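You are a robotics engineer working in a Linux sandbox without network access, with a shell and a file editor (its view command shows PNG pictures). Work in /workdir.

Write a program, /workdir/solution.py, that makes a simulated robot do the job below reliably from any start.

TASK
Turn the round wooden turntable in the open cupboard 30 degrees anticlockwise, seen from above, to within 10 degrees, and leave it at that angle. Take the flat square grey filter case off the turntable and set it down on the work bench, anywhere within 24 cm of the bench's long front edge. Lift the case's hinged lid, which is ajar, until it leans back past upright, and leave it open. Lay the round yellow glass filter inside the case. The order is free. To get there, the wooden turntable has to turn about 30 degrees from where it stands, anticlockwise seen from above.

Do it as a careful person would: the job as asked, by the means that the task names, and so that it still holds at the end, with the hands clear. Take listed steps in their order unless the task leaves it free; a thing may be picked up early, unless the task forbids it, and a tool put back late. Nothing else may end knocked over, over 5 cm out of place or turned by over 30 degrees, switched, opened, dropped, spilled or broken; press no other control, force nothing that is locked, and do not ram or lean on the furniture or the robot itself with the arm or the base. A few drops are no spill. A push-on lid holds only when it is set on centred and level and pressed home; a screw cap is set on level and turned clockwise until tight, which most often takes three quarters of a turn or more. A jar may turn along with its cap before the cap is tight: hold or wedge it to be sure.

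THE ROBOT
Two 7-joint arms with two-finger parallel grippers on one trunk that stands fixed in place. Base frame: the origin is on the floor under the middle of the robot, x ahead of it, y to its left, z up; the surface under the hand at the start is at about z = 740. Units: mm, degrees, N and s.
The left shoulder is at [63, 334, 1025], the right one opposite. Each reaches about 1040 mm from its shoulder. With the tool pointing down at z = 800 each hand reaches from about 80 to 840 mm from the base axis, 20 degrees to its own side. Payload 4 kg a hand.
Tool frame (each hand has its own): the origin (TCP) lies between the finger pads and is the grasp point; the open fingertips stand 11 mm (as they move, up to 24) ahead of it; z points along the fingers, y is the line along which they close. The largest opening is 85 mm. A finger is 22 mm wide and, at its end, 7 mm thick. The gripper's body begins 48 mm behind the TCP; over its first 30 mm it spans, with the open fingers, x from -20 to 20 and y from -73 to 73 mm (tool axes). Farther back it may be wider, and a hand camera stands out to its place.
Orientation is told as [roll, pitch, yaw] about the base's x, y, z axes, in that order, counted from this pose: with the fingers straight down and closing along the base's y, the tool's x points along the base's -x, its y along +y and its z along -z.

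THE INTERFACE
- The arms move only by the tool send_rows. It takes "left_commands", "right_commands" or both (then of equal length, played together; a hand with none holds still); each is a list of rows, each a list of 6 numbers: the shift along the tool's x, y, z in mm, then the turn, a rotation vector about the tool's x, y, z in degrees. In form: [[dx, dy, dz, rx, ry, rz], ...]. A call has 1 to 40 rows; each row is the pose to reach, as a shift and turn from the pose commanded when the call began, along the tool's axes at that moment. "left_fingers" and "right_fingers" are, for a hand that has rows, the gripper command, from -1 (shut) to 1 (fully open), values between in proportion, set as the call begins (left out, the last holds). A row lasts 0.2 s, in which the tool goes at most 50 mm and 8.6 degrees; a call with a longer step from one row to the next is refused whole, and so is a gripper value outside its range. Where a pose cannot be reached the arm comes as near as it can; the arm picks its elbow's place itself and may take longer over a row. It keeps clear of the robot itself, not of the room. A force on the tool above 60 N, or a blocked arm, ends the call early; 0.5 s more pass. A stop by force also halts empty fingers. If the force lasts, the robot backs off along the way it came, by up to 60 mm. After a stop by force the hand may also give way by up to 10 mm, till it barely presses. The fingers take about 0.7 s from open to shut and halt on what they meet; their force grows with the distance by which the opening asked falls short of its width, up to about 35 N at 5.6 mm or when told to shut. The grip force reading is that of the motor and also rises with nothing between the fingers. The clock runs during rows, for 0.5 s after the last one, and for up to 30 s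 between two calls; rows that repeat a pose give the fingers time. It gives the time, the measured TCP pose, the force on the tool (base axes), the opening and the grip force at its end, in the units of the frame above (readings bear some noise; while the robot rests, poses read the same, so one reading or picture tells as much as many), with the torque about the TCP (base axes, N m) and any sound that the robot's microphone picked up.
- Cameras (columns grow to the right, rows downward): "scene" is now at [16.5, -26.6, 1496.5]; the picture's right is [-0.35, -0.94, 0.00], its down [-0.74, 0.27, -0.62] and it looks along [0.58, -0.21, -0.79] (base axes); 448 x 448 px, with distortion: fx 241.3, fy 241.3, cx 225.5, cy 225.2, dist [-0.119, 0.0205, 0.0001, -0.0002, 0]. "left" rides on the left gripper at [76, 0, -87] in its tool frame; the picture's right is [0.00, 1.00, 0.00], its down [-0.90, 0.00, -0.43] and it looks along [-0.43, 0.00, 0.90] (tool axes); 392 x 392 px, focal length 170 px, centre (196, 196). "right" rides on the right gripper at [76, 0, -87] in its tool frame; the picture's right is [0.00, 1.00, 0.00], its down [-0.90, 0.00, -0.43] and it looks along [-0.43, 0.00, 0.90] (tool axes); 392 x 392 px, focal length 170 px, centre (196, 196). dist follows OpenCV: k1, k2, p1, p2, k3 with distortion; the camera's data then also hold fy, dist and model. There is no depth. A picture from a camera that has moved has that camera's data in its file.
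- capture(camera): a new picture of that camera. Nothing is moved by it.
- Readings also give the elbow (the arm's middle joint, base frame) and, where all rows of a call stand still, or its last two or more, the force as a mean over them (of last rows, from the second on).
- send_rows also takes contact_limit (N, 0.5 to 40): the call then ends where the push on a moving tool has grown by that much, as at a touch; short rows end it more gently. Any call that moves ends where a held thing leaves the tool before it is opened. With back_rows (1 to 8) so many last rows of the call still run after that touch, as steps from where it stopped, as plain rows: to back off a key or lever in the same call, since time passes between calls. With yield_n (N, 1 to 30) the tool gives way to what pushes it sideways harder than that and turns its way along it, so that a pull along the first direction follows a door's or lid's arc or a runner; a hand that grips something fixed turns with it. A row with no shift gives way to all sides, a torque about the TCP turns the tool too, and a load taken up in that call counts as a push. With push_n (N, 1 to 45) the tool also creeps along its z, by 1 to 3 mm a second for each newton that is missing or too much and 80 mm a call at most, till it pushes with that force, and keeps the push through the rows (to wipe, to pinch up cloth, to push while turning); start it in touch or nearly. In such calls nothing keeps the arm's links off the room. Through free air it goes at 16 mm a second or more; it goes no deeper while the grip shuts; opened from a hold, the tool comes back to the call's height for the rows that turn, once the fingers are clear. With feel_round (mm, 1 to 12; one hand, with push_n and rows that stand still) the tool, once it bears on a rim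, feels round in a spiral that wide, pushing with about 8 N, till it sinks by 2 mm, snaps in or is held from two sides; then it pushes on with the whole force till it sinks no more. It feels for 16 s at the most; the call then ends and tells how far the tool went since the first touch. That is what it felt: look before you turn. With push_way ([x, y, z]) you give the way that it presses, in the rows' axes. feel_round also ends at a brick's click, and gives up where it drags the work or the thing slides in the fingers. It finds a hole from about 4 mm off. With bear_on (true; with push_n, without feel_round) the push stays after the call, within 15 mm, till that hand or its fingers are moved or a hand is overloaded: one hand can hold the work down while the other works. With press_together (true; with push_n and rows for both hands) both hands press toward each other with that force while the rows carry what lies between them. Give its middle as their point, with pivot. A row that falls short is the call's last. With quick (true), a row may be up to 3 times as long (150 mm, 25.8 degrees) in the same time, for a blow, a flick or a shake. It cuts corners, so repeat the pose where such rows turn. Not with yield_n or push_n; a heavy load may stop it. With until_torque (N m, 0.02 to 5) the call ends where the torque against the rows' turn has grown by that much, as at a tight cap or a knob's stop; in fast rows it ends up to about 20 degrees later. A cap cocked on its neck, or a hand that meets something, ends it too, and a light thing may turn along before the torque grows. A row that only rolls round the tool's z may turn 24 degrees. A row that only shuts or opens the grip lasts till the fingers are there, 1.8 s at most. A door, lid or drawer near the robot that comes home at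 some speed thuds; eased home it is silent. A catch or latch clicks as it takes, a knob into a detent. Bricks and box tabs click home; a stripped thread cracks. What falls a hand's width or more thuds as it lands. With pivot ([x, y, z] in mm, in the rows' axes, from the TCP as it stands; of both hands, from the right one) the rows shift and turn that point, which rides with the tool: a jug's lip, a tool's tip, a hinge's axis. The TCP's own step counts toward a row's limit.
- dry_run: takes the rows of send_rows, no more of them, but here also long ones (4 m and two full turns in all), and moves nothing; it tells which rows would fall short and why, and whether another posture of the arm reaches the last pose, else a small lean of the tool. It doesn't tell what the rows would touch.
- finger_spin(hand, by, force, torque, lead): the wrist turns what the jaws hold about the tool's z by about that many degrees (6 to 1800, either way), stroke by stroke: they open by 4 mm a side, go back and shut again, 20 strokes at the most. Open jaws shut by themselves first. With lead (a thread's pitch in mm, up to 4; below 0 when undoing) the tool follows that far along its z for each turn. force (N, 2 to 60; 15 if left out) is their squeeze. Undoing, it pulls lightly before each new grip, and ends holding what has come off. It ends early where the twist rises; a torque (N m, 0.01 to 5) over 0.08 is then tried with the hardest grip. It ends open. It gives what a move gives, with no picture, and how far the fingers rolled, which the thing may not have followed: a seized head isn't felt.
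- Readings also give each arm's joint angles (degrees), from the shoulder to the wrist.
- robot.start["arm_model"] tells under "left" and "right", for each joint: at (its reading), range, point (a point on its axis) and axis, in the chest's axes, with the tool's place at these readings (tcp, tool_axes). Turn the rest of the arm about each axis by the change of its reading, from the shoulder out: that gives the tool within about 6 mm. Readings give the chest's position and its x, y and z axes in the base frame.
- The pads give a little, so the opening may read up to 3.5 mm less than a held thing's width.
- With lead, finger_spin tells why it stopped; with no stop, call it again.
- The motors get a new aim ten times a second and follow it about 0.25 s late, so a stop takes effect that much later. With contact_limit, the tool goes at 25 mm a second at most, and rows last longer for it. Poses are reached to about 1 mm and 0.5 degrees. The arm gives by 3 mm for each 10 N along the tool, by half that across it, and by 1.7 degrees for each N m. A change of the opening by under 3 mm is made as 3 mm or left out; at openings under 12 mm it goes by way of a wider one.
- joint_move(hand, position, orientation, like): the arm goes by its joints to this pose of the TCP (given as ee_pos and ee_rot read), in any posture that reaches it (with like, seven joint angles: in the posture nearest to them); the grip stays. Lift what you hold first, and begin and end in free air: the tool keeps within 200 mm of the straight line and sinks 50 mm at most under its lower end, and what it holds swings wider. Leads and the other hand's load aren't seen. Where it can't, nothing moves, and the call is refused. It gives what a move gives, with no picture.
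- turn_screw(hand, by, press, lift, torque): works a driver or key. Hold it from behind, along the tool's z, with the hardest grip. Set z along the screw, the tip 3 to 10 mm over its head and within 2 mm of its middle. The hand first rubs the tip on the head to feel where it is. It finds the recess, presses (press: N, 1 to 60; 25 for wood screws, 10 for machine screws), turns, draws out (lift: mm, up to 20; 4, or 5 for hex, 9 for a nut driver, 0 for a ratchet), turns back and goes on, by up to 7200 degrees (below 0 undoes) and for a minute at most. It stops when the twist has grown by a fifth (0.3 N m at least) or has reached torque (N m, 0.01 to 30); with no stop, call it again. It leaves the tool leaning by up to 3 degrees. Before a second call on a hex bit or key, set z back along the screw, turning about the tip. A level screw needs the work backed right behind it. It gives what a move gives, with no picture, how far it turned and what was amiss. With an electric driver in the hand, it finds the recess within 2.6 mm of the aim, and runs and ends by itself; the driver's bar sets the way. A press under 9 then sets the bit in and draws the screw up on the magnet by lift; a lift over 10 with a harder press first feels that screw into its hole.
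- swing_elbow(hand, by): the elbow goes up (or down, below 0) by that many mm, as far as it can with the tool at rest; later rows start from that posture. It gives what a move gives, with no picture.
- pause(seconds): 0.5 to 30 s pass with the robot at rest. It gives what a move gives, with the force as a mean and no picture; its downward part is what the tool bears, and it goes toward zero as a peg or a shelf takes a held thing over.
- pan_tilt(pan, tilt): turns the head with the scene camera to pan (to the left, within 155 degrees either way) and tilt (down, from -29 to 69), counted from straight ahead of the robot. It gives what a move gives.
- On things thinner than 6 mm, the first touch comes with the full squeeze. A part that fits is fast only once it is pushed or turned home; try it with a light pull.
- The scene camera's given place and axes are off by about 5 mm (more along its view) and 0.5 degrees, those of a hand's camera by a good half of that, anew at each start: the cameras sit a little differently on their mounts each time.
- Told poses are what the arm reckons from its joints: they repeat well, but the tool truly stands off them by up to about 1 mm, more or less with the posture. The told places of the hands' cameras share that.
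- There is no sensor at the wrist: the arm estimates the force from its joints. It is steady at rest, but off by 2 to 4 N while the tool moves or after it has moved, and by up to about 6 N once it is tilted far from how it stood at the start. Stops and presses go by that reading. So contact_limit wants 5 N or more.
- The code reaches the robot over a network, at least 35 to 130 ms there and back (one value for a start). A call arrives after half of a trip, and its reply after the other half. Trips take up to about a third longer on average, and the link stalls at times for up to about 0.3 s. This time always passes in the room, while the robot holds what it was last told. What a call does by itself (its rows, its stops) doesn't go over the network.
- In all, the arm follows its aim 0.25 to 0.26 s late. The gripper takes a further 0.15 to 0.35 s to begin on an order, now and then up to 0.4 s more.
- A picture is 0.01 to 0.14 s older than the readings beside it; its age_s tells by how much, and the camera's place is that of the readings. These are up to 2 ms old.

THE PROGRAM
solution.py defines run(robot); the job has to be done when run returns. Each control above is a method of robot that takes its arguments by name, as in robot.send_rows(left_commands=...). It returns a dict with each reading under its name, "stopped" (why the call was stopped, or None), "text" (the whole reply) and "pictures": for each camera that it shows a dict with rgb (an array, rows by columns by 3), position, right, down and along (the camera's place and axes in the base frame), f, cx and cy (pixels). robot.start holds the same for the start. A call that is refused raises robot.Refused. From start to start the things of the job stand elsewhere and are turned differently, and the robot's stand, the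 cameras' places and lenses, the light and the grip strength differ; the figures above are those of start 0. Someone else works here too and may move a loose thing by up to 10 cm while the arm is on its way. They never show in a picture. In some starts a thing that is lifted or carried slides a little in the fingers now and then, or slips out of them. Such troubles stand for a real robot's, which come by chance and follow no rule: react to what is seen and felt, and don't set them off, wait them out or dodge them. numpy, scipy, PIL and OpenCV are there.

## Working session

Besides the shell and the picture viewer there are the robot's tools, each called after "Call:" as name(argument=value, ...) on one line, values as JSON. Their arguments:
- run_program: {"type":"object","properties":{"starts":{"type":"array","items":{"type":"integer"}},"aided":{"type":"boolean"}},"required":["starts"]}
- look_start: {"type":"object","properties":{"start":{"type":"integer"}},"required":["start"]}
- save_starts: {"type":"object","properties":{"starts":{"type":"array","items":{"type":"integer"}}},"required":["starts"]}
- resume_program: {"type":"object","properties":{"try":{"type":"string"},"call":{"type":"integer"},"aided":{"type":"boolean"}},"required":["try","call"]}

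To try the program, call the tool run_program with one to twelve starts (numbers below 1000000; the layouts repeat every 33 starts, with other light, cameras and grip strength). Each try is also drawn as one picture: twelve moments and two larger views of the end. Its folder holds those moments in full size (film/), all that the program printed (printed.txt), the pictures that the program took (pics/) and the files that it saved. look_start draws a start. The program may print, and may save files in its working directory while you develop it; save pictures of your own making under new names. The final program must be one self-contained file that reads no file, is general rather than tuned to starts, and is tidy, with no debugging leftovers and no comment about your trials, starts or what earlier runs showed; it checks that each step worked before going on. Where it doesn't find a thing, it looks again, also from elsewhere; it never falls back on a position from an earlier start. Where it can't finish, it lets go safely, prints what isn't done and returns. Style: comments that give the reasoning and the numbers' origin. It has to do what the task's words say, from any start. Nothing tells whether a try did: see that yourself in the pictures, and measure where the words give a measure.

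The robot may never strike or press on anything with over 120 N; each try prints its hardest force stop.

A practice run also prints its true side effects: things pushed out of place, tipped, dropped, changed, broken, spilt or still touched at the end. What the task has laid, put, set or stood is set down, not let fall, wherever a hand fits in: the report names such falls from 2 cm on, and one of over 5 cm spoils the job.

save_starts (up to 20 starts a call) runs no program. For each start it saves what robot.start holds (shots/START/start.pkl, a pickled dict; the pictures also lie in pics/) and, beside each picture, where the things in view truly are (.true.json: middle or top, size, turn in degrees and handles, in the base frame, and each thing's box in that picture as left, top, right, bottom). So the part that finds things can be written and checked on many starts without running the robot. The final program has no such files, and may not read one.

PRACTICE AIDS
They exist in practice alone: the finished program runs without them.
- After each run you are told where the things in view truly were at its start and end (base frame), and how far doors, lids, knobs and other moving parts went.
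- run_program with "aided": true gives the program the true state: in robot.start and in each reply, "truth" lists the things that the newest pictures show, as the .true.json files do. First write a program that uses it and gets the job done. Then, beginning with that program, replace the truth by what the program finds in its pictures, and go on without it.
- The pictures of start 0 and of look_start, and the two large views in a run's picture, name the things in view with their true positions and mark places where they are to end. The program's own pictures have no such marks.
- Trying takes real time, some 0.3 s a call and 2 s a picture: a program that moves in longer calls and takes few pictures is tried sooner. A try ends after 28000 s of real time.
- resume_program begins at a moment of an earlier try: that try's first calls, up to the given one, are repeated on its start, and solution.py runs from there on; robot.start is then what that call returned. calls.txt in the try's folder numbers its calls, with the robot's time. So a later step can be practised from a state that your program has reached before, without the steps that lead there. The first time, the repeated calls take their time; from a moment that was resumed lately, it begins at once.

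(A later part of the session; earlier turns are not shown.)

```bash
cd /workdir && cat dev/src/30_things.py dev/src/40_room.py
```

```text
# ---------------------------------------------------------------------------------------
# Finding things
# ---------------------------------------------------------------------------------------

def camera_mount(view, tool):
    """The hand camera's pose in the tool's frame, from where it sees the open pads.

    The told place is some millimetres out, which is more than the fingers have to spare
    beside the tray's wall. Also gives how well the pads' outline fitted.
    """
    tip, root, half = tip_lead(FULL_GAP), tip_lead(FULL_GAP) - 35.4, 10.4   # as the pads show
    outline = []
    for side in (-1, 1):
        face, rubber, back = side * (FULL_GAP / 2 + np.array([0, 1.9, 7.3]))
        outline += [strokes([(half, rubber, tip), (half, rubber, root)], 2.5),
                    strokes([(half, back, tip), (half, back, root)], 2.5),
                    strokes([(half, face, tip), (-half, face, tip), (-half, face, root)], 2.5),
                    strokes([(half, face, tip), (half, back, tip)], 1.2),
                    strokes([(half, rubber, root), (half, back, root)], 1.0)]
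    outline = np.concatenate(outline)
    seen = view.pose.inverse() @ tool
    points, directions = seen.place(outline[:, 0]), outline[:, 1] @ tool.R.T

    def score(x, blur=0.0):     # x: shift along the camera's axes, roll about its view
        moved = points @ spin(x[:, 3:] * UP).transpose(0, 2, 1) + x[:, None, :3]
        return view.edge_strength(view.pose.place(moved), directions, blur).mean(axis=1)

    rough, _ = maximise(lambda x: score(x, 1.5), np.zeros(4), [4, 4, 4, 0.1], rounds=8, crowd=1000)
    x, fit = maximise(score, rough, [0.6, 0.6, 0.6, 0.3])
    return (Pose(x[:3], spin(x[3] * UP)) @ seen).inverse(), fit


def hidden(points, eye, low, high):
    """Which points a box hides from the eye; all in the box's frame."""
    toward = eye - points + 1e-9
    a, b = (np.add(low, 0.2) - points) / toward, (np.subtract(high, 0.2) - points) / toward
    return np.maximum(np.minimum(a, b).max(axis=-1), 0) < np.maximum(a, b).min(axis=-1)


def case_outline(case, view, spacing):
    """The case's edges that a view shows.

    Gives points with directions (in the tray's or the lid's frame), which of them belong to
    the lid, and their shares of the outline's length in the picture. The sizes are those
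    that show in pictures: the rim is too thin for two edges and counts as one.
    """
    outer, rim, front, top, under = 46.8, 45.2, 94.3, 1.75, -1.25
    tray = np.r_[oblong(-rim, rim, rim, TRAY_HIGH, spacing), oblong(-outer, outer, outer, 0, spacing)]
    label = oblong(30.0, 61.3, 34.4, top, spacing)
    tab = strokes([(front, -11.5, top), (102, -11.5, top), (102, 11.5, top), (front, 11.5, top)], spacing)
    outline = np.r_[tray, oblong(-0.5, front, outer, top, spacing),
                    oblong(-0.5, front, outer, under, spacing), label, tab]
    on_lid = np.arange(len(outline)) >= len(tray)
    blocks = [(case.lid_pose, (-0.5, -outer, under), (front, outer, top)),
              (case.pose, (-outer, -outer, 0), (outer, outer, WALL))]
    blocks += [(case.pose @ upright([0, 0, 0], side), (rim, -outer, 0), (outer, outer, TRAY_HIGH))
               for side in (0, 90, 180, 270)]
    (points,), (directions,) = place_outline(outline, on_lid, case, np.zeros((1, 7)))
    shown = ~np.any([hidden(frame.local(points), frame.local(view.pose.p), *corners)
                     for frame, *corners in blocks], axis=0)
    length = norm(view.project(points + directions) - view.project(points))[shown]
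    return outline[shown], on_lid[shown], length / max(length.sum(), 1e-9)


def place_outline(outline, on_lid, case, changes):
    """An outline in the base frame for many changes of the case (shift, turn, lid angle)."""
    tray = spin(changes[:, 3:6]) @ case.pose.R
    lid = tray @ spin(-(case.lid + changes[:, 6:]) * Y)
    flat = outline.reshape(-1, 3)
    both = np.where(np.repeat(on_lid, 2)[:, None], flat @ lid.transpose(0, 2, 1), flat @ tray.transpose(0, 2, 1))
    origin = (case.pose.p + changes[:, :3])[:, None] + on_lid[:, None] * (tray @ HINGE)[:, None]
    return both[:, ::2] + origin, both[:, 1::2]


def fit_case(views, case, reach=3.0, tilt=0.0):
    """The case's pose near a guess (some `reach` mm, `tilt` degrees off), and how well it fits."""
    lift = reach if tilt else 0.0       # a level case stays on what it stands on
    spread = np.array([reach, reach, lift, tilt, tilt, reach, reach]) + 1e-6
    for blur, spacing, share in ((1.2, 7.0, 1.0), (0.0, 3.5, 0.3)):
        outlines = [case_outline(case, view, spacing) for view in views]

        def score(changes):
            return np.mean([view.edge_strength(*place_outline(outline, on_lid, case, changes), blur) @ weight
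                            for view, (outline, on_lid, weight) in zip(views, outlines)], axis=0)

        x, fit = maximise(score, np.zeros(7), share * spread, rounds=12, crowd=200)
        case = Case(Pose(case.pose.p + x[:3], spin(x[3:6]) @ case.pose.R), case.lid + x[6])
    return case, fit


def warmth(rgb):
    """About 0 on grey and black things, 0.2 on the bench and 0.5 on the turntable."""
    return (rgb[..., 0] - rgb[..., 2]) / (rgb[..., 0] + rgb[..., 2] + 20)


def search_case(views, places, lids):
    """The best fit of the case standing at one of the places, facing any way."""
    middle, guesses, greys = places.mean(axis=0), [], []
    for view in views:
        wood = np.percentile(view.sample(warmth(view.rgb), places[None]), 70)
        greys.append(np.clip(2 - 2 * warmth(view.rgb) / max(wood, 0.1), 0, 1))
    for facing, lid in itertools.product(range(0, 360, 8), lids):
        case, score = Case(upright(middle, facing), lid), 0
        for view, grey in zip(views, greys):
            outline, on_lid, weight = case_outline(case, view, 20.0)
            points, directions = place_outline(outline, on_lid, case, np.zeros((1, 7)))
            within = 0.7 * points[:, ::2] + 0.3 * (weight @ points[0])
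            shifts = (places - middle)[:, None]
            score += view.edge_strength(points + shifts, directions, 1.2) @ weight
            score += 0.5 * view.sample(grey, within + shifts).mean(axis=1)
        guesses.append((score.max(), Case(upright(places[score.argmax()], facing), lid)))
    guesses.sort(key=lambda guess: -guess[0])
    return max((fit_case(views, case, 4.0) for _, case in guesses[:5]), key=lambda found: found[1])


def fit_turntable(view, guess, reach):
    """The middle of the turntable's top near a guess, and how well its outline fits."""
    around, rounding = np.arange(0, 360, 3.0), 2.0
    core = guess + (TABLE_RADIUS - rounding) * heading(around) - TABLE_THICK / 2 * UP
    directions = heading(around + 90)
    # The outline is where lines of sight graze the rounded rim: on top behind, below in front.
    outward = unit(np.cross(core - view.pose.p, directions))
    rim = core + rounding * outward + (TABLE_THICK / 2 - rounding) * np.sign(outward) * UP
    warm = warmth(view.rgb)

    def score(x, blur=0.0):
        points = rim + np.c_[x, 0 * x[:, 0]][:, None]
        step = view.sample(warm, points - 8 * heading(around)) - view.sample(warm, points + 8 * heading(around))
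        return (view.edge_strength(points, directions, blur) + 3 * np.minimum(step, 0.25)).mean(axis=1)

    rough, _ = maximise(lambda x: score(x, 1.0), [0, 0], [reach, reach], rounds=6, crowd=1000)
    x, fit = maximise(score, rough, [1.5, 1.5], rounds=8)
    return guess + [*x, 0], fit


def find_turntable(view):
    """The turntable anywhere at its height: a disc of its size, warmer in colour than all else."""
    places = grid(np.arange(400, 1300, 10), np.arange(-800, 800, 10), BENCH_Z + TABLE_OVER_BENCH)
    wood = np.clip(view.sample(warmth(view.rgb), places) - 0.35, 0, 0.15)
    disc = cv2.getStructuringElement(cv2.MORPH_ELLIPSE, (33, 33)).astype(np.float32)
    return fit_turntable(view, places.reshape(-1, 3)[cv2.filter2D(wood, -1, disc).argmax()], 35)


def grain_direction(view, top, case=None):
    """The azimuth in which the turntable's grain runs, which tells how far it has turned."""
    steps = np.arange(-150.0, 150.0, 1.5)
    places = top + grid(steps, steps, 0)
    wood = np.log(view.sample(view.rgb[..., :2].sum(axis=2), places) + 20)
    bare = norm(places - top) < 140
    for frame, half, high in ((case.pose, 55, 20), (case.lid_pose @ upright([48, 0, 0], 0), 60, 5)) if case else ():
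        bare &= ~hidden(frame.local(places), frame.local(view.pose.p), (-half, -half, -5), (half, half, high))
    streaks = np.clip(wood - blurred(wood, 5), -0.1, 0.1)[bare]
    # Summed along the right direction the streaks add up; along any other they cancel.
    azimuths = np.arange(0, 180, 0.5)
    across = (places - top)[bare] @ heading(azimuths + 90).T
    power = [(np.bincount(((row + 150) / 2).astype(int), streaks) ** 2).sum() for row in across.T]
    power = ndimage.gaussian_filter1d(power, 1.5, mode="wrap")
    return azimuths[power.argmax()], power.max() / np.median(power)


# ---------------------------------------------------------------------------------------
# The room, as distances to what the arm must not touch
# ---------------------------------------------------------------------------------------

def box(pose, low, high):
    """A solid as a function: the distance of points from a box, negative inside."""
    middle, half = (np.add(high, low)) / 2, np.subtract(high, low) / 2

    def distance(points):
        over = np.abs(pose.local(points) - middle) - half
        return norm(np.maximum(over, 0)) + np.minimum(over.max(axis=-1), 0)
    return distance


def drum(top, radius, height):
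    def distance(points):
        out = norm(points[..., :2] - top[:2]) - radius
        over = np.abs(points[..., 2] - top[2] + height / 2) - height / 2
        return np.hypot(np.maximum(out, 0), np.maximum(over, 0)) + np.minimum(np.maximum(out, over), 0)
    return distance


def rod(a, b, radius):
    def distance(points):
        along = np.clip((points - a) @ (b - a) / ((b - a) @ (b - a)), 0, 1)
        return norm(points - a - along[..., None] * (b - a)) - radius
    return distance


def cupboard_solids(frame):
    """The cupboard round the middle of the turntable's top, x pointing into it."""
    door = frame @ upright([-125, -155, 0], 218)
    return [box(frame, (-140, 175, -243), (300, 700, 250)),     # the shut left half
            box(frame, (-140, -210, -243), (300, -145, 250)),   # right side
            box(frame, (-150, -220, 205), (300, 700, 250)),     # top
            box(frame, (-80, -220, 250), (300, 700, 500)),      # what stands on it
            box(frame, (-95, -210, -243), (300, 700, -33)),     # shelf and what is under it
            box(frame, (-140, -210, -243), (300, 700, -190)),   # sill
            box(frame, (-185, 225, -170), (-140, 255, -20)),    # handle of the shut door
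            box(door, (0, -15, -243), (370, 60, 225))]          # the open door


def case_solids(case):
    return [box(case.pose, (-TRAY_HALF, -TRAY_HALF, 0), (TRAY_HALF, TRAY_HALF, TRAY_HIGH)),
            box(case.lid_pose, (0, -TRAY_HALF, -2), (LID_LONG + 8, TRAY_HALF, 2))]


class Room(dict):
    """Lists of solids by name."""

    def distance(self, points, names=None):
        nearest = np.full(points.shape[:-1], 1e3)
        for name in self if names is None else names:
            for solid in self.get(name, ()):
                nearest = np.minimum(nearest, solid(points))
        return nearest
```

```bash
cd /workdir && cat dev/src/50_arm.py dev/src/60_ways.py
```

```text
# ---------------------------------------------------------------------------------------
# The arm
# ---------------------------------------------------------------------------------------

class Kinematics:
    """An arm's joints from robot.start["arm_model"]; works on many postures at once."""

    def __init__(self, start, side):
        model = start["arm_model"][side]
        chest = Pose(np.array(start["chest position"]), np.array(start["chest axes"]).T)
        self.zero = np.array(model["at"])
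        self.low, self.high = np.array(model["range"]).T
        self.points = chest.place(model["point"])
        self.axes = unit(model["axis"]) @ chest.R.T
        self.tool = chest @ Pose(np.array(model["tcp"]), np.array(model["tool_axes"]).T)

    def forward(self, q):
        """TCP places, tool axes, joint places and joint axes for postures q."""
        R, shift = np.tile(np.eye(3), (len(q), 1, 1)), np.zeros((len(q), 3))
        joints, axes = [], []
        for point, axis, angle in zip(self.points, self.axes, (q - self.zero).T):
            joints.append(R @ point + shift)
            axes.append(R @ axis)
            R = R @ spin(angle[:, None] * axis)
            shift = joints[-1] - R @ point
        return R @ self.tool.p + shift, R @ self.tool.R, np.stack(joints, 1), np.stack(axes, 1)

    def toward(self, q, pose, rounds):
        """Move postures to a pose with the least joint motion, as the arm does in rows.

        Also gives what is left of the miss (mm; 1 mrad counts as 1 mm) and the Jacobian's
        least singular value, which is small where the joints would have to whip round.
        """
        for _ in range(rounds):
            p, R, joints, axes = self.forward(q)
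            miss = np.c_[(pose.p - p) / 1000, np.radians(spin_vector(pose.R @ R.transpose(0, 2, 1)))]
            Jt = np.concatenate([np.cross(axes, (p[:, None] - joints) / 1000), axes], axis=2)
            JJt = Jt.transpose(0, 2, 1) @ Jt
            step = np.degrees(Jt @ np.linalg.solve(JJt + 1e-5 * np.eye(6), miss[..., None]))[..., 0]
            step /= np.maximum(1, np.abs(step).max(axis=1, keepdims=True) / 25)
            q = np.clip(q + step, self.low, self.high)
        return q, 1000 * norm(miss), np.sqrt(np.abs(np.linalg.eigvalsh(JJt)[:, 0]))


def finger_balls(gap):
    """Balls (x, y, z, radius in the tool's frame) that cover the two fingers."""
    return np.array([[0, side * (gap / 2 + out), tip_lead(gap) - back, radius]
                     for side in (-1, 1) for out, back, radius in ((3, 11, 13), (10, 42, 17))])


# The rest of the hand: knuckles, palm, motor box, camera, the wrist's sensor bar, wrist.
HAND_BALLS = np.array([[0, 46, -62, 25], [0, -46, -62, 25], [0, 0, -85, 38], [-38, 0, -101, 24],
                       [79, 0, -100, 24], [55, 22, -152, 27], [55, -22, -152, 27]]
                      + [[0, 0, z, 47] for z in (-140, -185, -230, -275, -320)], float)
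LINK_RADIUS = 52.0


@dataclass
class Plan:
    """A way for the tool, the posture to begin it in, and the room to spare on it (mm)."""
    way: list
    posture: np.ndarray
    spare: float


class Arm:
    """One arm: readings, plans that keep clear of the room, and moves."""

    def __init__(self, robot, side, room):
        self.robot, self.side, self.room = robot, side, room
        self.kinematics = Kinematics(robot.start, side)
        self.reading = robot.start
        self.load = np.zeros((0, 4))    # balls that cover what the hand carries
        self.random = np.random.default_rng(0)

    @property
    def pose(self):
        turn = Rotation.from_euler("xyz", self.reading[self.side + "_ee_rot"], degrees=True)
        return Pose(np.array(self.reading[self.side + "_ee_pos"], float), turn.as_matrix() @ TOOL_DOWN)

    @property
    def posture(self):
        return np.array(self.reading[self.side + "_joint angles"], float)

    @property
    def gap(self):
        return self.reading[self.side + "_finger_gap"]

    def solids(self):
        """This arm as an obstacle for the other one."""
        p, _, joints, _ = self.kinematics.forward(self.posture[None])
        chain = [*joints[0, [0, 1, 3, 5]], p[0]]
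        return [rod(a, b, 90) for a, b in zip(chain, chain[1:])]

    # ----- planning

    def clearance(self, q, gap, touching=()):
        """Least distance of arm, hand and load from the room; fingers may be at `touching`."""
        p, R, joints, _ = self.kinematics.forward(q)

        def distance(balls, names=None):
            centres = balls[:, :3] @ R.transpose(0, 2, 1) + p[:, None]
            return (self.room.distance(centres, names) - balls[:, 3]).min(axis=1)

        shoulder, elbow, wrist = joints[:, 1], joints[:, 3], joints[:, 5]
        links = np.stack([shoulder + s * (elbow - shoulder) for s in (0.6, 0.8, 1.0)]
                         + [elbow + s * (wrist - elbow) for s in (0.2, 0.4, 0.6, 0.8)], axis=1)
        return np.min([self.room.distance(links).min(axis=1) - LINK_RADIUS,
                       distance(HAND_BALLS),
                       distance(np.r_[finger_balls(gap), self.load], set(self.room) - set(touching))],
                      axis=0)

    def plan(self, way, gap, touching=()):
        """The best posture from which rows can follow a way; None if there is none."""
        kin = self.kinematics
        q = np.r_[self.posture + self.random.normal(0, 25, (60, 7)) * np.linspace(0, 1, 60)[:, None],
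                  self.random.uniform(0.8 * kin.low, 0.8 * kin.high, (120, 7))]
        q = first = kin.toward(q, way[0], 25)[0]
        spare, comfort = np.full(len(q), 1e3), np.zeros(len(q))
        poses = [way[0]] + subdivided(way, 25, 8)
        for pose in poses:
            q, miss, agility = kin.toward(q, pose, 3)
            # The real joints stray a few degrees from this forecast, hence the 6 degrees.
            to_stop = np.minimum(q - kin.low, kin.high - q).min(axis=1) - 6
            freedom = np.minimum(2 * to_stop, 600 * (agility - 0.04))
            spare = np.min([spare, self.clearance(q, gap, touching), freedom], axis=0)
            # With the wrist straight, small turns of the tool swing the whole arm.
            comfort += np.minimum(np.minimum(freedom, 1.5 * np.abs(q[:, 5])), 60) / len(poses)
            keep = (miss < 3) & (spare > 0)
            if not keep.any():
                return None
            q, first, spare, comfort = q[keep], first[keep], spare[keep], comfort[keep]
        # Room counts most; then a high elbow and a short trip from the present posture.
        elbow = kin.forward(first)[2][:, 3, 2]
        best = np.argmax(np.minimum(spare, 30) + 0.3 * comfort + 0.03 * elbow
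                         - 0.06 * norm(first - self.posture))
        return Plan(way, first[best], float(spare[best]))

    def route(self, goal):
        """Postures that lead to the goal posture through free air, by a detour if need be."""
        kin, here = self.kinematics, self.posture
        ends = self.clearance(np.array([here, goal]), self.gap)
        share = np.linspace(0, 1, 24)[:, None]
        # 30 mm of room is wanted, less only next to an end that has less itself.
        wanted = np.r_[np.minimum(30, ends[0] - 3 + 40 * share[:, 0]),
                       np.minimum(30, ends[1] - 3 + 40 * share[::-1, 0])]
        for spread in (0, 8, 15, 25, 35, 50, 50, 70, 70):
            vias = (here + goal) / 2 + self.random.normal(0, spread, (60 if spread else 1, 7))
            vias = np.clip(vias, kin.low + 8, kin.high - 8)
            ways = np.concatenate([here + share * (vias - here)[:, None],
                                   vias[:, None] + share * (goal - vias)[:, None]], axis=1)
            room = self.clearance(ways.reshape(-1, 7), self.gap).reshape(len(vias), -1)
            free = (room >= wanted).all(axis=1)
            if free.any():
                p, R, _, _ = kin.forward(ways.reshape(-1, 7))
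                # The shortest for the tool, which also should tip as little as it can.
                track = np.c_[p, 300 * R[:, 2]].reshape(len(vias), -1, 6)
                length = norm(np.diff(track, axis=1)).sum(axis=1)
                return [vias[np.argmin(np.where(free, length, np.inf))], goal] if spread else [goal]
        raise Trouble("no free way for the arm")

    # ----- moving

    def travel(self, plan):
        """Go through free air to the beginning of a plan."""
        stops = self.route(plan.posture)
        for a, b in zip([self.posture] + stops, stops):
            # Short legs keep the real way close to the one that was checked.
            legs = int(np.ceil(max(np.abs(b - a).max() / 50, 1)))
            for leg in range(1, legs + 1):
                q = a + (b - a) * leg / legs
                p, R, _, _ = self.kinematics.forward(q[None])
                self.joint_move(plan.way[0] if b is stops[-1] and leg == legs else Pose(p[0], R[0]), q)

    def joint_move(self, pose, like):
        turn = pose.R @ TOOL_DOWN
        yaw = azimuth_of(turn[:, 0])
        rest = spin(-yaw * UP) @ turn   # taken apart by hand, so that a level tool is no special case
        angles = [*np.degrees([np.arctan2(-rest[1, 2], rest[1, 1]), np.arctan2(-rest[2, 0], rest[0, 0])]), yaw]
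        self.reading = self.robot.joint_move(hand=self.side, position=pose.p.tolist(),
                                             orientation=[float(a) for a in angles], like=like.tolist())
        if self.reading["stopped"]:
            raise Trouble(self.reading["stopped"])

    def feel(self, way, step=25.0, turn_step=6.0, gap=None, **options):
        """Follow a way in rows; gives the reason if the arm stopped on it, else None."""
        poses = subdivided([self.pose, *way], step, turn_step)
        if gap is not None:
            options[self.side + "_fingers"] = float(2 * gap / FULL_GAP - 1)
        for first in range(0, len(poses), 40):
            steps = [self.pose.inverse() @ pose for pose in poses[first:first + 40]]
            options[self.side + "_commands"] = [np.r_[s.p, spin_vector(s.R)].tolist() for s in steps]
            self.reading = self.robot.send_rows(**options)
            if self.reading["stopped"]:
                return self.reading["stopped"]
        return None

    def follow(self, way, **options):
        """Follow a way to its end, or raise Trouble."""
        stopped = self.feel(way, **options)
        if stopped or norm(self.pose.p - way[-1].p) > 8:
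            raise Trouble(stopped or "the arm fell short of its aim")

    def grip(self, gap):
        self.feel([self.pose], gap=gap)
        return self.gap


GRASP_DIP = 29.0
GRASP_GAP = 14.0


def wall_grasps():
    dip = np.radians(GRASP_DIP)
    over = 4.0
    depth = (TRAY_HIGH + over * np.cos(dip) - WALL - 1.5) / np.sin(dip)
    grasps = []
    for azimuth, wall in ((180, Y), (180, -Y), (90, X), (-90, X)):
        corner = wall * (TRAY_HALF - WALL / 2) - heading(azimuth) * (TRAY_HALF - WALL) + TRAY_HIGH * UP
        tool = pointing(corner, azimuth, GRASP_DIP)
        grasps.append(tool.shifted(tool.R @ [PAD_HALF + over, 0, depth - tip_lead(0)]))
    return grasps


def lid_ways(case):
    lid = case.lid_pose
    for skew, side, roll in itertools.product((0, 30), (1, -1), (-90, 90)):
        pinch = lid @ pointing([LID_LONG - 12, 31 * side, 0], 180 + skew * side, 0, roll * side).backed(12)
        swing = arc(pinch, -lid.R[:, 1], lid.p, LID_GOAL - case.lid)
        yield [pinch.backed(60), pinch, *swing[::-3][::-1], swing[-1].backed(60)]
```

```bash
cd /workdir && cat dev/src/x_collect.py dev/src/x_log.py dev/common.py
```

```text
import pickle,time
def _run(robot):
    np.set_printoptions(precision=1,suppress=True,linewidth=200)
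    def tr(d):
        T=d['truth']
        return {t['name']+('_top' if 'top' in t else ''):t for t in T}
    K=tr(robot.start); data=[]
    C=np.array(K['wooden turntable']['centre'])+10*UP; edge=C[0]-710; o=C-[910,-190,983]
    room=Room()
    room['bench']=[lambda p:p[...,2]-BENCH_Z]; room['cupboard']=cupboard_solids(upright(C,0)); room['turntable']=[drum(C,165,33)]
    room['robot']=[drum(np.array([0,0,1600.]),70,900),drum(np.array([60,-330,1080.]),70,400)]
    room['clutter']=[drum(o+[482,68,845.],45,105),drum(o+[480,-70,803.],40,105),drum(o+[572,0,833.],45,105)]
    left=Arm(robot,'left',room); arm=Arm(robot,'right',room)
    sh=left.kinematics.points[0]; left.follow(arc(left.pose,UP,sh,50-azimuth_of(left.pose.p-sh)))
    room['robot']+=left.solids()
    def snap(tag,cam='right'):
        d=robot.capture(camera=cam); K.update(tr(d))
        data.append(dict(tag=tag,cam=cam,pic=d['pictures'][cam],truth=dict(K),p=arm.pose.p,R=arm.pose.R,gap=arm.gap))
        pickle.dump(data,open('data.pkl','wb'))
        g=lambda n,*k:[K[n].get(a) for a in k] if n in K else None
        print(tag,'t',arm.reading['clock'],arm.pose.p,'gap',arm.gap,'q',arm.posture,'TT',g('wooden turntable','centre','now'),'case',g('grey filter case','centre','yaw','tilt'),'lid',g('grey filter case lid','now'),'F',g('yellow filter','centre','tilt'))
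    def case(): return Case(upright(np.array(K['grey filter case_top']['top'])-3*UP,K['grey filter case']['yaw']-90),K['grey filter case lid']['now'])
    def goto(way,gap,touch=()):
        P=arm.plan(way,gap,touch); t=time.time(); arm.travel(P); print('  travel',P.posture,arm.posture-P.posture,'spare',P.spare,arm.pose.p-way[0].p,time.time()-t); return P
    snap('survey','scene')
    spot=np.array([edge+130,-270,740.])
    goto([pointing(spot+[-20,0,110],180,60)],85); snap('calib')
    def look(): goto([pointing(C+[-250,20,90],0,30)],85); snap('look')
    def turn():
        g=pointing(C+heading(175)*163-10*UP,-15,0,-90); a=arc(g,UP,C,30)
        goto([g.backed(70),g]+a+[a[-1].backed(70)],45,['turntable']); arm.grip(45); snap('prerim')
        arm.follow([g],step=20); arm.grip(0); arm.follow(arc(arm.pose,UP,C,30)); arm.grip(45); arm.follow([arm.pose.backed(70)]); snap('postrim')
    look(); arm.grip(20)
    arm.follow([pointing(C+[-240,-40,130],15,42)]); snap('look2')
    first=abs(wrap(case().facing-135))<10
    if first: turn(); look(); arm.grip(20); arm.follow([pointing(C+[-240,-40,130],15,42)]); snap('look2')
    c=case(); gap=GRASP_GAP; opts=[]
    for k,r in enumerate(wall_grasps()):
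        g=c.pose@r; way=[g.backed(75),g,g.shifted(15*UP),g.shifted(15*UP-X*(c.pose.p[0]-C[0]+250))]
        P=arm.plan(way,gap,['turntable']); print('grasp',k,P and P.spare)
        if P: opts.append((P.spare-10*(k>1),k,way,r))
    _,k,way,r=max(opts)
    goto(way,gap,['turntable']); arm.grip(gap); snap('pregrasp')
    arm.follow([way[1].backed(45)]); snap('near')
    arm.follow(way[1:2],step=10,turn_step=3); arm.grip(0); snap('grasped')
    arm.follow(way[2:3],step=5); snap('lifted'); arm.follow(way[3:],step=20); snap('out')
    rel=[r.backed(75),r]
    arm.load=np.array([[*rel[-1].local(np.array([u,v,z])),r] for u,z,r in ((-25,15,32),(25,25,40)) for v in (-25,25)])
    for fc in (90,60,120,30,0,-30,-60,-90):
        goal=upright(spot,fc); down=[(goal@rel[-1]).shifted(60*UP)]+[goal@r for r in rel[::-1]]
        P=arm.plan(down,gap,['bench']); Ls=[arm.plan(w,24) for w in lid_ways(Case(goal,25))]
        print('facing',fc,P and round(P.spare),[L and round(L.spare) for L in Ls])
        if P and P.spare>8 and any(L and L.spare>5 for L in Ls): break
    goto(down,gap,['bench']); snap('over')
    arm.follow([down[1].shifted(12*UP)],step=15); snap('low')
    print(arm.feel([down[1].shifted(-5*UP)],step=3,contact_limit=5)); arm.grip(gap); arm.load=np.zeros((0,4))
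    arm.follow(down[2:],step=12,turn_step=3); snap('set')
    c=case(); room['case']=case_solids(c); L=c.lid_pose
    P=max(filter(None,[arm.plan(w,24,['case']) for w in lid_ways(c)]),key=lambda P:min(P.spare,8)); g=P.way[1]
    arm.travel(P); arm.grip(24); snap('prelid')
    arm.follow([g],step=10); arm.grip(0); arm.follow(arc(arm.pose,-L.R[:,1],L.p,LID_GOAL-c.lid)); arm.grip(24); arm.follow([arm.pose.backed(60)],step=15); snap('postlid')
    c=case(); room['case']=case_solids(c); arm.grip(85)
    goto([pointing(c.pose.place([80,0,120]),c.facing+180,50)],85); snap('open')
    snap('survey2','scene'); F=np.array(K['yellow filter']['centre']); F[2]=740
    az=c.facing+45
    goto([pointing(F+120*UP,az,90),pointing(F+20*UP,az,90),pointing(c.pose.p+50*UP,az,90),pointing(c.pose.p+23*UP,az,90)],70,['bench','case']); snap('fil120')
    for k in range(3):
        F=np.array(K['yellow filter']['centre']); F[2]=740
        arm.follow([pointing(F+40*UP,az,90)]); snap('fil40')
        if norm(np.array(K['yellow filter']['centre'])[:2]-F[:2])<3: break
    arm.follow([pointing(F+20.5*UP,az,90)],step=8); snap('fil20'); arm.grip(0); arm.follow([pointing(F+50*UP,az,90)],step=8); snap('filheld')
    arm.follow([pointing(c.pose.p+50*UP,az,90)],step=20); snap('filover')
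    print(arm.feel([pointing(c.pose.p+20*UP,az,90)],step=3,contact_limit=5)); arm.grip(70); snap('filin')
    arm.follow([arm.pose.backed(120)],step=15); snap('end')

def run(robot):
    import contextlib,traceback
    with open('log.txt','w') as f, contextlib.redirect_stdout(f):
        try: _run(robot)
        except Exception: traceback.print_exc(file=f)
import time,pickle,glob,sys,os
for _f in sorted(glob.glob('/workdir/dev/src/[0-9]*.py')): exec(compile(open(_f).read(),_f,'exec'))
from PIL import Image,ImageDraw
np.set_printoptions(precision=2,suppress=True,linewidth=200)
def records(pat='0*',tags=None):
    for f in sorted(glob.glob(f'/workdir/runs/{pat}/data.pkl')):
        for r in pickle.load(open(f,'rb')):
            r['run']=f.split('/')[-2]
            if tags is None or r['tag'] in tags: yield r
def true_case(r):
    K=r['truth']; return Case(upright(np.array(K['grey filter case_top']['top'])-3*UP,K['grey filter case']['yaw']-90),K['grey filter case lid']['now'])
def true_C(r): return np.array(r['truth']['wooden turntable']['centre'])+10*UP
def crop(view,pts,size=600,pad=15,marks=None,text='',gain=1.0):
    px=view.project(pts); lo=px.min(0)-pad; hi=px.max(0)+pad; c=(lo+hi)/2; h=(hi-lo).max()/2; s=size/(2*h)
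    M=np.array([[s,0,size/2-s*c[0]],[0,s,size/2-s*c[1]]])
    im=Image.fromarray(np.clip(gain*cv2.warpAffine(view.rgb,M,(size,size),flags=cv2.INTER_CUBIC),0,255).astype(np.uint8)); d=ImageDraw.Draw(im)
    if marks is not None:
        for u,v in view.project(marks)*s+M[:,2]: d.ellipse([u-1,v-1,u+1,v+1],fill=(0,255,0))
    d.text((3,3),text,fill=(0,255,255)); return im
def sheet(ims,cols,out='/workdir/v/a.png'):
    w,h=max(i.width for i in ims),max(i.height for i in ims); W=Image.new('RGB',(w*cols,h*-(-len(ims)//cols)))
    for k,i in enumerate(ims): W.paste(i,(w*(k%cols),h*(k//cols)))
    W.save(out)
_M={}
def view_of(r):
    if r['cam']!='right': return View(r['pic'])
    if r['run'] not in _M:
        d='/workdir/runs/'+r['run']+'/mount.pkl'
        if not os.path.exists(d):
            c=next(records(r['run'],['calib'])); m=camera_mount(View(c['pic']),Pose(c['p'],c['R']))[0]; pickle.dump((m.p,m.R),open(d,'wb'))
        _M[r['run']]=Pose(*pickle.load(open(d,'rb')))
    return View(r['pic'],Pose(r['p'],r['R'])@_M[r['run']])
```

View /workdir/start0/pics/000_scene.png

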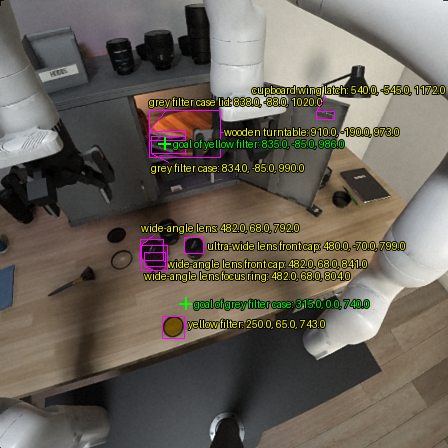

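```bash
cd /workdir && cat runs/010_start1/log.txt 2>/dev/null | cut -c1-260 | head -70; ls runs/010_start1 runs/010_start1/pics | head -80; cat shots/0/pics/000_scene.true.json | head -c 3500
```

```text
survey t 0.0 [ 294.4 -233.9 1240.5] gap 85.0 q [ 85.5 -11.8  46.8  77.1   9.2 110.8 143.9] TT [[960.0, -240.0, 973.0], -0.0] case [[884.0, -134.0, 990.0], -135.0, 0] lid [24.6] F [[300.0, 59.0, 743.0], 0]
  travel [-26.   52.5 -56.7 101.   28.5  77.7 137.5] [-0.1  0.1  0.2  0.1 -0.2 -0.1  0.3] spare 63.01858611210122 [-0.5 -0.1 -0.2] 5.36613917350769
calib t 14.1 [ 359.5 -270.1  849.8] gap 85.0 q [-26.1  52.6 -56.5 101.1  28.3  77.6 137.8] TT [[960.0, -240.0, 973.0], -0.0] case [[884.0, -134.0, 990.0], -135.0, 0] lid [24.6] F [[300.0, 59.0, 743.0], 0]
  travel [-27.4  37.9 -67.8 105.4 -69.1 -48.1  81.1] [ 2.  -2.9  5.   0.1 -0.9  3.9 -2.1] spare 62.59237930951273 [0.1 0.1 0.4] 6.45889949798584
look t 22.6 [ 710.1 -219.9 1073.4] gap 85.0 q [-25.4  35.  -62.8 105.5 -70.  -44.2  79. ] TT [[960.0, -240.0, 973.0], -0.0] case [[884.0, -134.0, 990.0], -135.0, 0] lid [24.6] F [[300.0, 59.0, 743.0], 0]
look2 t 26.1 [ 719.6 -279.7 1113.3] gap 20.3 q [ -45.1   45.2  -85.3   87.9 -109.1  -45.8  144.2] TT [[960.0, -240.0, 973.0], -0.0] case [[884.0, -134.0, 990.0], -135.0, 0] lid [24.6] F [[300.0, 59.0, 743.0], 0]
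  travel [ 24.6  53.7  -5.6 110.8 -43.3 -81.6 104. ] [ 0.  -0.1 -0.  -0.   0.   0.2  0.1] spare 29.22619318391537 [0.3 0.2 0.1] 3.859199047088623
prerim t 32.6 [ 730.3 -207.6  973.1] gap 45.1 q [ 24.6  53.6  -5.6 110.8 -43.3 -81.4 104.1] TT [[960.0, -240.0, 973.0], -0.0] case [[884.0, -134.0, 990.0], -135.0, 0] lid [24.6] F [[300.0, 59.0, 743.0], 0]
postrim t 42.7 [ 744.6 -326.7  972. ] gap 44.8 q [ -7.9  52.8   5.1 116.6  26.1 -82.5  81.9] TT [[960.0, -239.0, 973.0], 31.3] case [[841.0, -187.0, 990.0], -104.0, 0] lid [24.6] F [[300.0, 59.0, 743.0], 0]
  travel [-26.7  36.8 -65.9 105.4 -69.4 -46.6  80.4] [ 2.3 -2.8  5.4  0.2 -0.5  3.8 -2.1] spare 60.36933609570391 [ 0.2 -0.2 -0.2] 6.990585565567017
look t 50.9 [ 710.2 -220.2 1072.8] gap 44.8 q [-24.4  34.  -60.5 105.6 -69.9 -42.8  78.3] TT [[960.0, -239.0, 973.0], 31.3] case [[841.0, -187.0, 990.0], -104.0, 0] lid [24.6] F [[300.0, 59.0, 743.0], 0]
look2 t 54.0 [ 719.5 -279.4 1114. ] gap 19.6 q [ -45.2   44.4  -84.1   88.1 -110.4  -44.4  144.6] TT [[960.0, -239.0, 973.0], 31.3] case [[841.0, -187.0, 990.0], -104.0, 0] lid [24.6] F [[300.0, 59.0, 743.0], 0]
grasp 0 51.75161946697287
grasp 1 18.70344363706799
grasp 2 None
grasp 3 None
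  travel [ -2.3  36.3 -41.8  98.2 -75.5 -54.   67.8] [-0.3  0.1 -0.3 -0.1 -0.2  0.1  0.5] spare 51.75161946721147 [ 0.1 -0.3  0.1] 4.704615354537964
pregrasp t 61.0 [ 733.7 -206.9 1045.2] gap 14.0 q [ -2.6  36.4 -42.1  98.1 -75.8 -53.9  68.4] TT [[960.0, -239.0, 973.0], 31.3] case [[841.0, -187.0, 990.0], -104.0, 0] lid [24.6] F [[300.0, 59.0, 743.0], 0]
near t 62.1 [ 759.1 -212.8 1031. ] gap 13.6 q [ -2.3  39.6 -40.2  95.2 -72.9 -52.8  67.9] TT [[960.0, -239.0, 973.0], 31.3] case [[841.0, -187.0, 990.0], -104.0, 0] lid [24.6] F [[300.0, 59.0, 743.0], 0]
grasped t 66.4 [ 797.9 -223.  1010.3] gap 2.8 q [ -2.6  44.3 -38.1  89.5 -71.3 -49.7  69.6] TT [[960.0, -239.0, 973.0], 31.2] case [[841.0, -188.0, 990.0], -104.0, 0] lid [24.5] F [[300.0, 59.0, 743.0], 0]
lifted t 67.7 [ 796.6 -222.6 1022.3] gap 2.8 q [ -3.   43.5 -39.3  89.  -72.5 -50.3  71.4] TT [[960.0, -239.0, 973.0], 31.2] case [[840.0, -187.0, 1002.0], -104.0, 0] lid [24.5] F [[300.0, 59.0, 743.0], 0]
out t 69.7 [ 665.2 -223.  1023.7] gap 2.8 q [ -3.2  31.3 -42.  112.7 -70.9 -56.   55.4] TT [[960.0, -239.0, 973.0], 31.2] case [[708.0, -188.0, 1002.0], -104.0, 3] lid [24.5] F [[300.0, 59.0, 743.0], 0]
  travel [  36.6   55.6  -25.2  103.8 -137.1  -91.7   -0.4] [ 0.6 -0.   0.7  0.3 -0.1  0.7  0. ] spare 17.69958975479392 [-0.2  0.  -1.2] 6.889358758926392
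over t 74.9 [ 334.3 -235.3  844.8] gap 2.8 q [  37.2   55.6  -24.5  104.1 -137.2  -91.    -0.4] TT [[960.0, -239.0, 973.0], 31.2] case [[380.0, -268.0, 822.0], -180.0, 6] lid [24.5] F [[300.0, 59.0, 743.0], 0]
low t 77.3 [ 334.3 -235.3  779.3] gap 3.1 q [  38.3   63.9  -22.3  102.2 -134.7  -85.8   -3.5] TT [[960.0, -239.0, 973.0], 31.2] case [[380.0, -268.0, 756.0], -180.0, 6] lid [24.5] F [[300.0, 59.0, 743.0], 0]
stopped in row 7 (right hand): the force on the tool changed by as much as was asked; the commanded pose now lies on the row's line, as far along as the tool got
set t 82.5 [ 334.5 -169.3  802.7] gap 14.0 q [  43.1   63.8  -23.9   91.5 -139.   -94.6   -0.1] TT [[960.0, -239.0, 973.0], 31.2] case [[380.0, -269.0, 747.0], 180.0, 0] lid [24.5] F [[300.0, 59.0, 743.0], 0]
  travel [  35.9   69.   -35.8   88.4 -131.9 -106.9   84.8] [ 0.3 -0.1  0.5 -0.  -0.2  0.3  0.4] spare 8.237811359941787 [ 0.2 -0.1  0.3] 4.92780327796936
prelid t 89.8 [ 350.2 -177.1  819.7] gap 24.1 q [  36.2   68.8  -35.2   88.4 -132.1 -106.6   85.2] TT [[960.0, -239.0, 973.0], 31.2] case [[380.0, -269.0, 747.0], 180.0, 0] lid [24.5] F [[300.0, 59.0, 743.0], 0]
postlid t 102.8 [ 349.7 -390.3  891.4] gap 24.1 q [ -83.9   62.5  -90.8  118.1 -140.9  -64.8  156.6] TT [[960.0, -239.0, 973.0], 31.2] case [[379.0, -268.0, 747.0], 180.0, 0] lid [117.9] F [[300.0, 59.0, 743.0], 0]
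  travel [  28.6   44.4  -28.4  100.9 -139.1  -81.2   11.8] [-0.2  0.3 -0.3 -0.2  0.1 -0.4 -0.1] spare 59.64865678803844 [ 0.5 -0.3  0. ] 8.014403343200684
open t 115.1 [ 379.5 -189.3  860. ] gap 85.0 q [  28.4   44.7  -28.7  100.7 -139.   -81.6   11.7] TT [[960.0, -239.0, 973.0], 31.2] case [[379.0, -268.0, 747.0], 180.0, 0] lid [117.9] F [[300.0, 59.0, 743.0], 0]
survey2 t 115.1 [ 379.5 -189.3  860. ] gap 85.0 q [  28.4   44.7  -28.7  100.7 -139.   -81.6   11.7] TT [[960.0, -239.0, 973.0], 31.2] case [[379.0, -268.0, 747.0], 180.0, 0] lid [117.9] F [[300.0, 59.0, 743.0], 0]
  travel [  27.4   42.8  -50.3   98.8 -141.5  -57.2 -137.1] [ 1.3 -0.9  2.6 -0.1 -2.1  0.8  1.8] spare 19.429673085673272 [0.1 0.  0.4] 7.428846836090088
fil120 t 125.1 [300.1  59.  860.4] gap 85.0 q [  28.7   41.9  -47.7   98.7 -143.6  -56.4 -135.3] TT [[960.0, -239.0, 973.0], 31.2] case [[379.0, -268.0, 747.0], 180.0, 0] lid [117.9] F [[300.0, 59.0, 743.0], 0]
fil40 t 126.6 [299.5  59.6 780. ] gap 85.0 q [  32.1   48.9  -41.7  102.8 -135.8  -45.8 -141.5] TT [[960.0, -239.0, 973.0], 31.2] case [[379.0, -268.0, 747.0], 180.0, 0] lid [117.9] F [[300.0, 59.0, 743.0], 0]
fil20 t 127.8 [300.9  58.6 760.7] gap 85.0 q [  33.    50.7  -39.8  103.4 -134.1  -43.4 -142.7] TT [[960.0, -239.0, 973.0], 31.2] case [[379.0, -268.0, 747.0], 180.0, 0] lid [117.9] F [[300.0, 59.0, 743.0], 0]
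filheld t 131.2 [299.9  58.9 789.9] gap 64.0 q [  31.9   48.   -42.3  102.2 -137.2  -47.5 -140.3] TT [[960.0, -239.0, 973.0], 31.2] case [[379.0, -268.0, 747.0], 180.0, 0] lid [117.9] F [[299.0, 59.0, 773.0], 0]
filover t 135.2 [ 379.  -269.   789.7] gap 64.0 q [ -21.2   38.5  -44.6  127.5 -128.7  -34.1 -107.3] TT [[960.0, -239.0, 973.0], 31.2] case [[379.0, -268.0, 747.0], 180.0, 0] lid [117.9] F [[378.0, -269.0, 772.0], 0]
stopped in row 10 (right hand): the force on the tool changed by as much as was asked; the commanded pose now lies on the row's line, as far along as the tool got
filin t 139.1 [ 379.  -268.3  764.6] gap 70.7 q [ -17.1   41.1  -39.   128.5 -123.3  -29.7 -112.2] TT [[960.0, -239.0, 973.0], 31.2] case [[379.0, -268.0, 747.0], 180.0, 0] lid [117.9] F [[378.0, -268.0, 747.0], 0]
end t 141.5 [ 378.6 -268.9  884.7] gap 70.7 q [ -34.2   28.5  -60.9  121.2 -146.4  -49.1  -92. ] TT [[960.0, -239.0, 973.0], 31.2] case [[379.0, -268.0, 747.0], 180.0, 0] lid [117.9] F [[378.0, -268.0, 747.0], 0]
runs/010_start1:
calls.txt
data.pkl
film
film.png
log.txt
mount.pkl
pics
printed.txt
solution.py

runs/010_start1/pics:
000_left.json
000_left.png
000_right.json
000_right.png
000_scene.json
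000_scene.png
003_scene.json
003_scene.png
008_right.json
008_right.png
013_right.json
013_right.png
017_right.json
017_right.png
022_right.json
022_right.png
029_right.json
029_right.png
035_right.json
035_right.png
038_right.json
038_right.png
043_right.json
043_right.png
045_right.json
045_right.png
049_right.json
049_right.png
052_right.json
052_right.png
054_right.json
054_right.png
058_right.json
058_right.png
060_right.json
060_right.png
065_right.json
065_right.png
070_right.json
070_right.png
078_right.json
078_right.png
086_right.json
086_right.png
087_scene.json
087_scene.png
092_right.json
092_right.png
094_right.json
094_right.png
096_right.json
096_right.png
100_right.json
100_right.png
102_right.json
102_right.png
106_right.json
106_right.png
108_right.json
108_right.png
{"time_s": 0.0, "things": [{"name": "wooden turntable", "centre": [910.0, -190.0, 973.0], "handles": [[757.0, -128.0, 973.0]], "moves": "turns", "axis": [0.0, 0.0, 1.0], "pivot": [910.0, -190.0, 961.0], "now": -0.0, "shut_open": [0.0, 360.0], "box": [149, 110, 220, 157]}, {"name": "grey filter case", "centre": [834.0, -85.0, 990.0], "size": [94.0, 96.0, 14.0], "yaw": -135.0, "tilt": 0, "foot_top_z": [983.0, 997.0], "box": [151, 136, 185, 153]}, {"name": "bench front strip", "top": [315.0, 0.0, 740.0], "size": [1960.0, 230.0], "yaw": -90.0}, {"name": "grey filter case lid", "centre": [838.0, -88.0, 1020.0], "handles": [[806.0, -56.0, 1041.0]], "moves": "turns", "axis": [0.71, 0.71, 0.0], "pivot": [869.0, -119.0, 998.0], "now": 24.6, "shut_open": [0.0, 125.0], "box": [149, 131, 185, 140]}, {"name": "yellow filter", "centre": [250.0, 65.0, 743.0], "size": [64.0, 62.0, 7.0], "yaw": 54.0, "tilt": 0, "foot_top_z": [740.0, 747.0], "box": [162, 316, 184, 338]}, {"name": "grey filter case", "top":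 [835.0, -85.0, 986.0], "size": [88.0, 88.0], "yaw": -135.0}, {"name": "wide-angle lens front cap", "centre": [482.0, 68.0, 841.0], "size": [74.0, 74.0, 8.0], "yaw": -70.0, "tilt": 0, "foot_top_z": [836.0, 845.0], "box": [140, 239, 163, 260]}, {"name": "wide-angle lens focus ring", "centre": [482.0, 68.0, 804.0], "handles": [[482.0, 68.0, 804.0]], "moves": "turns", "axis": [0.0, 0.0, -1.0], "pivot": [482.0, 68.0, 804.0], "now": 0.0, "shut_open": [0.0, 120.0], "box": [144, 252, 165, 266]}, {"name": "cupboard wing latch", "centre": [540.0, -545.0, 1172.0], "handles": [[547.0, -558.0, 1172.0]], "moves": "turns", "axis": [-0.62, 0.79, 0.0], "pivot": [536.0, -544.0, 1172.0], "now": 90.0, "shut_open": [0.0, 90.0], "box": [316, 111, 334, 119]}, {"name": "wide-angle lens", "centre": [482.0, 68.0, 792.0], "size": [78.0, 78.0, 94.0], "yaw": -70.0, "tilt": 0, "foot_top_z": [744.0, 839.0], "box": [141, 245, 167, 270]}, {"name": "ultra-wide lens front cap", "centre": [480.0, -70.0, 799.0], "size": [64.0, 64.0, 8.0], "yaw": -115.0, "tilt": 0, "foot_top_z": [795.0, 803.0], "box": [184, 237, 203, 253]}]}
```

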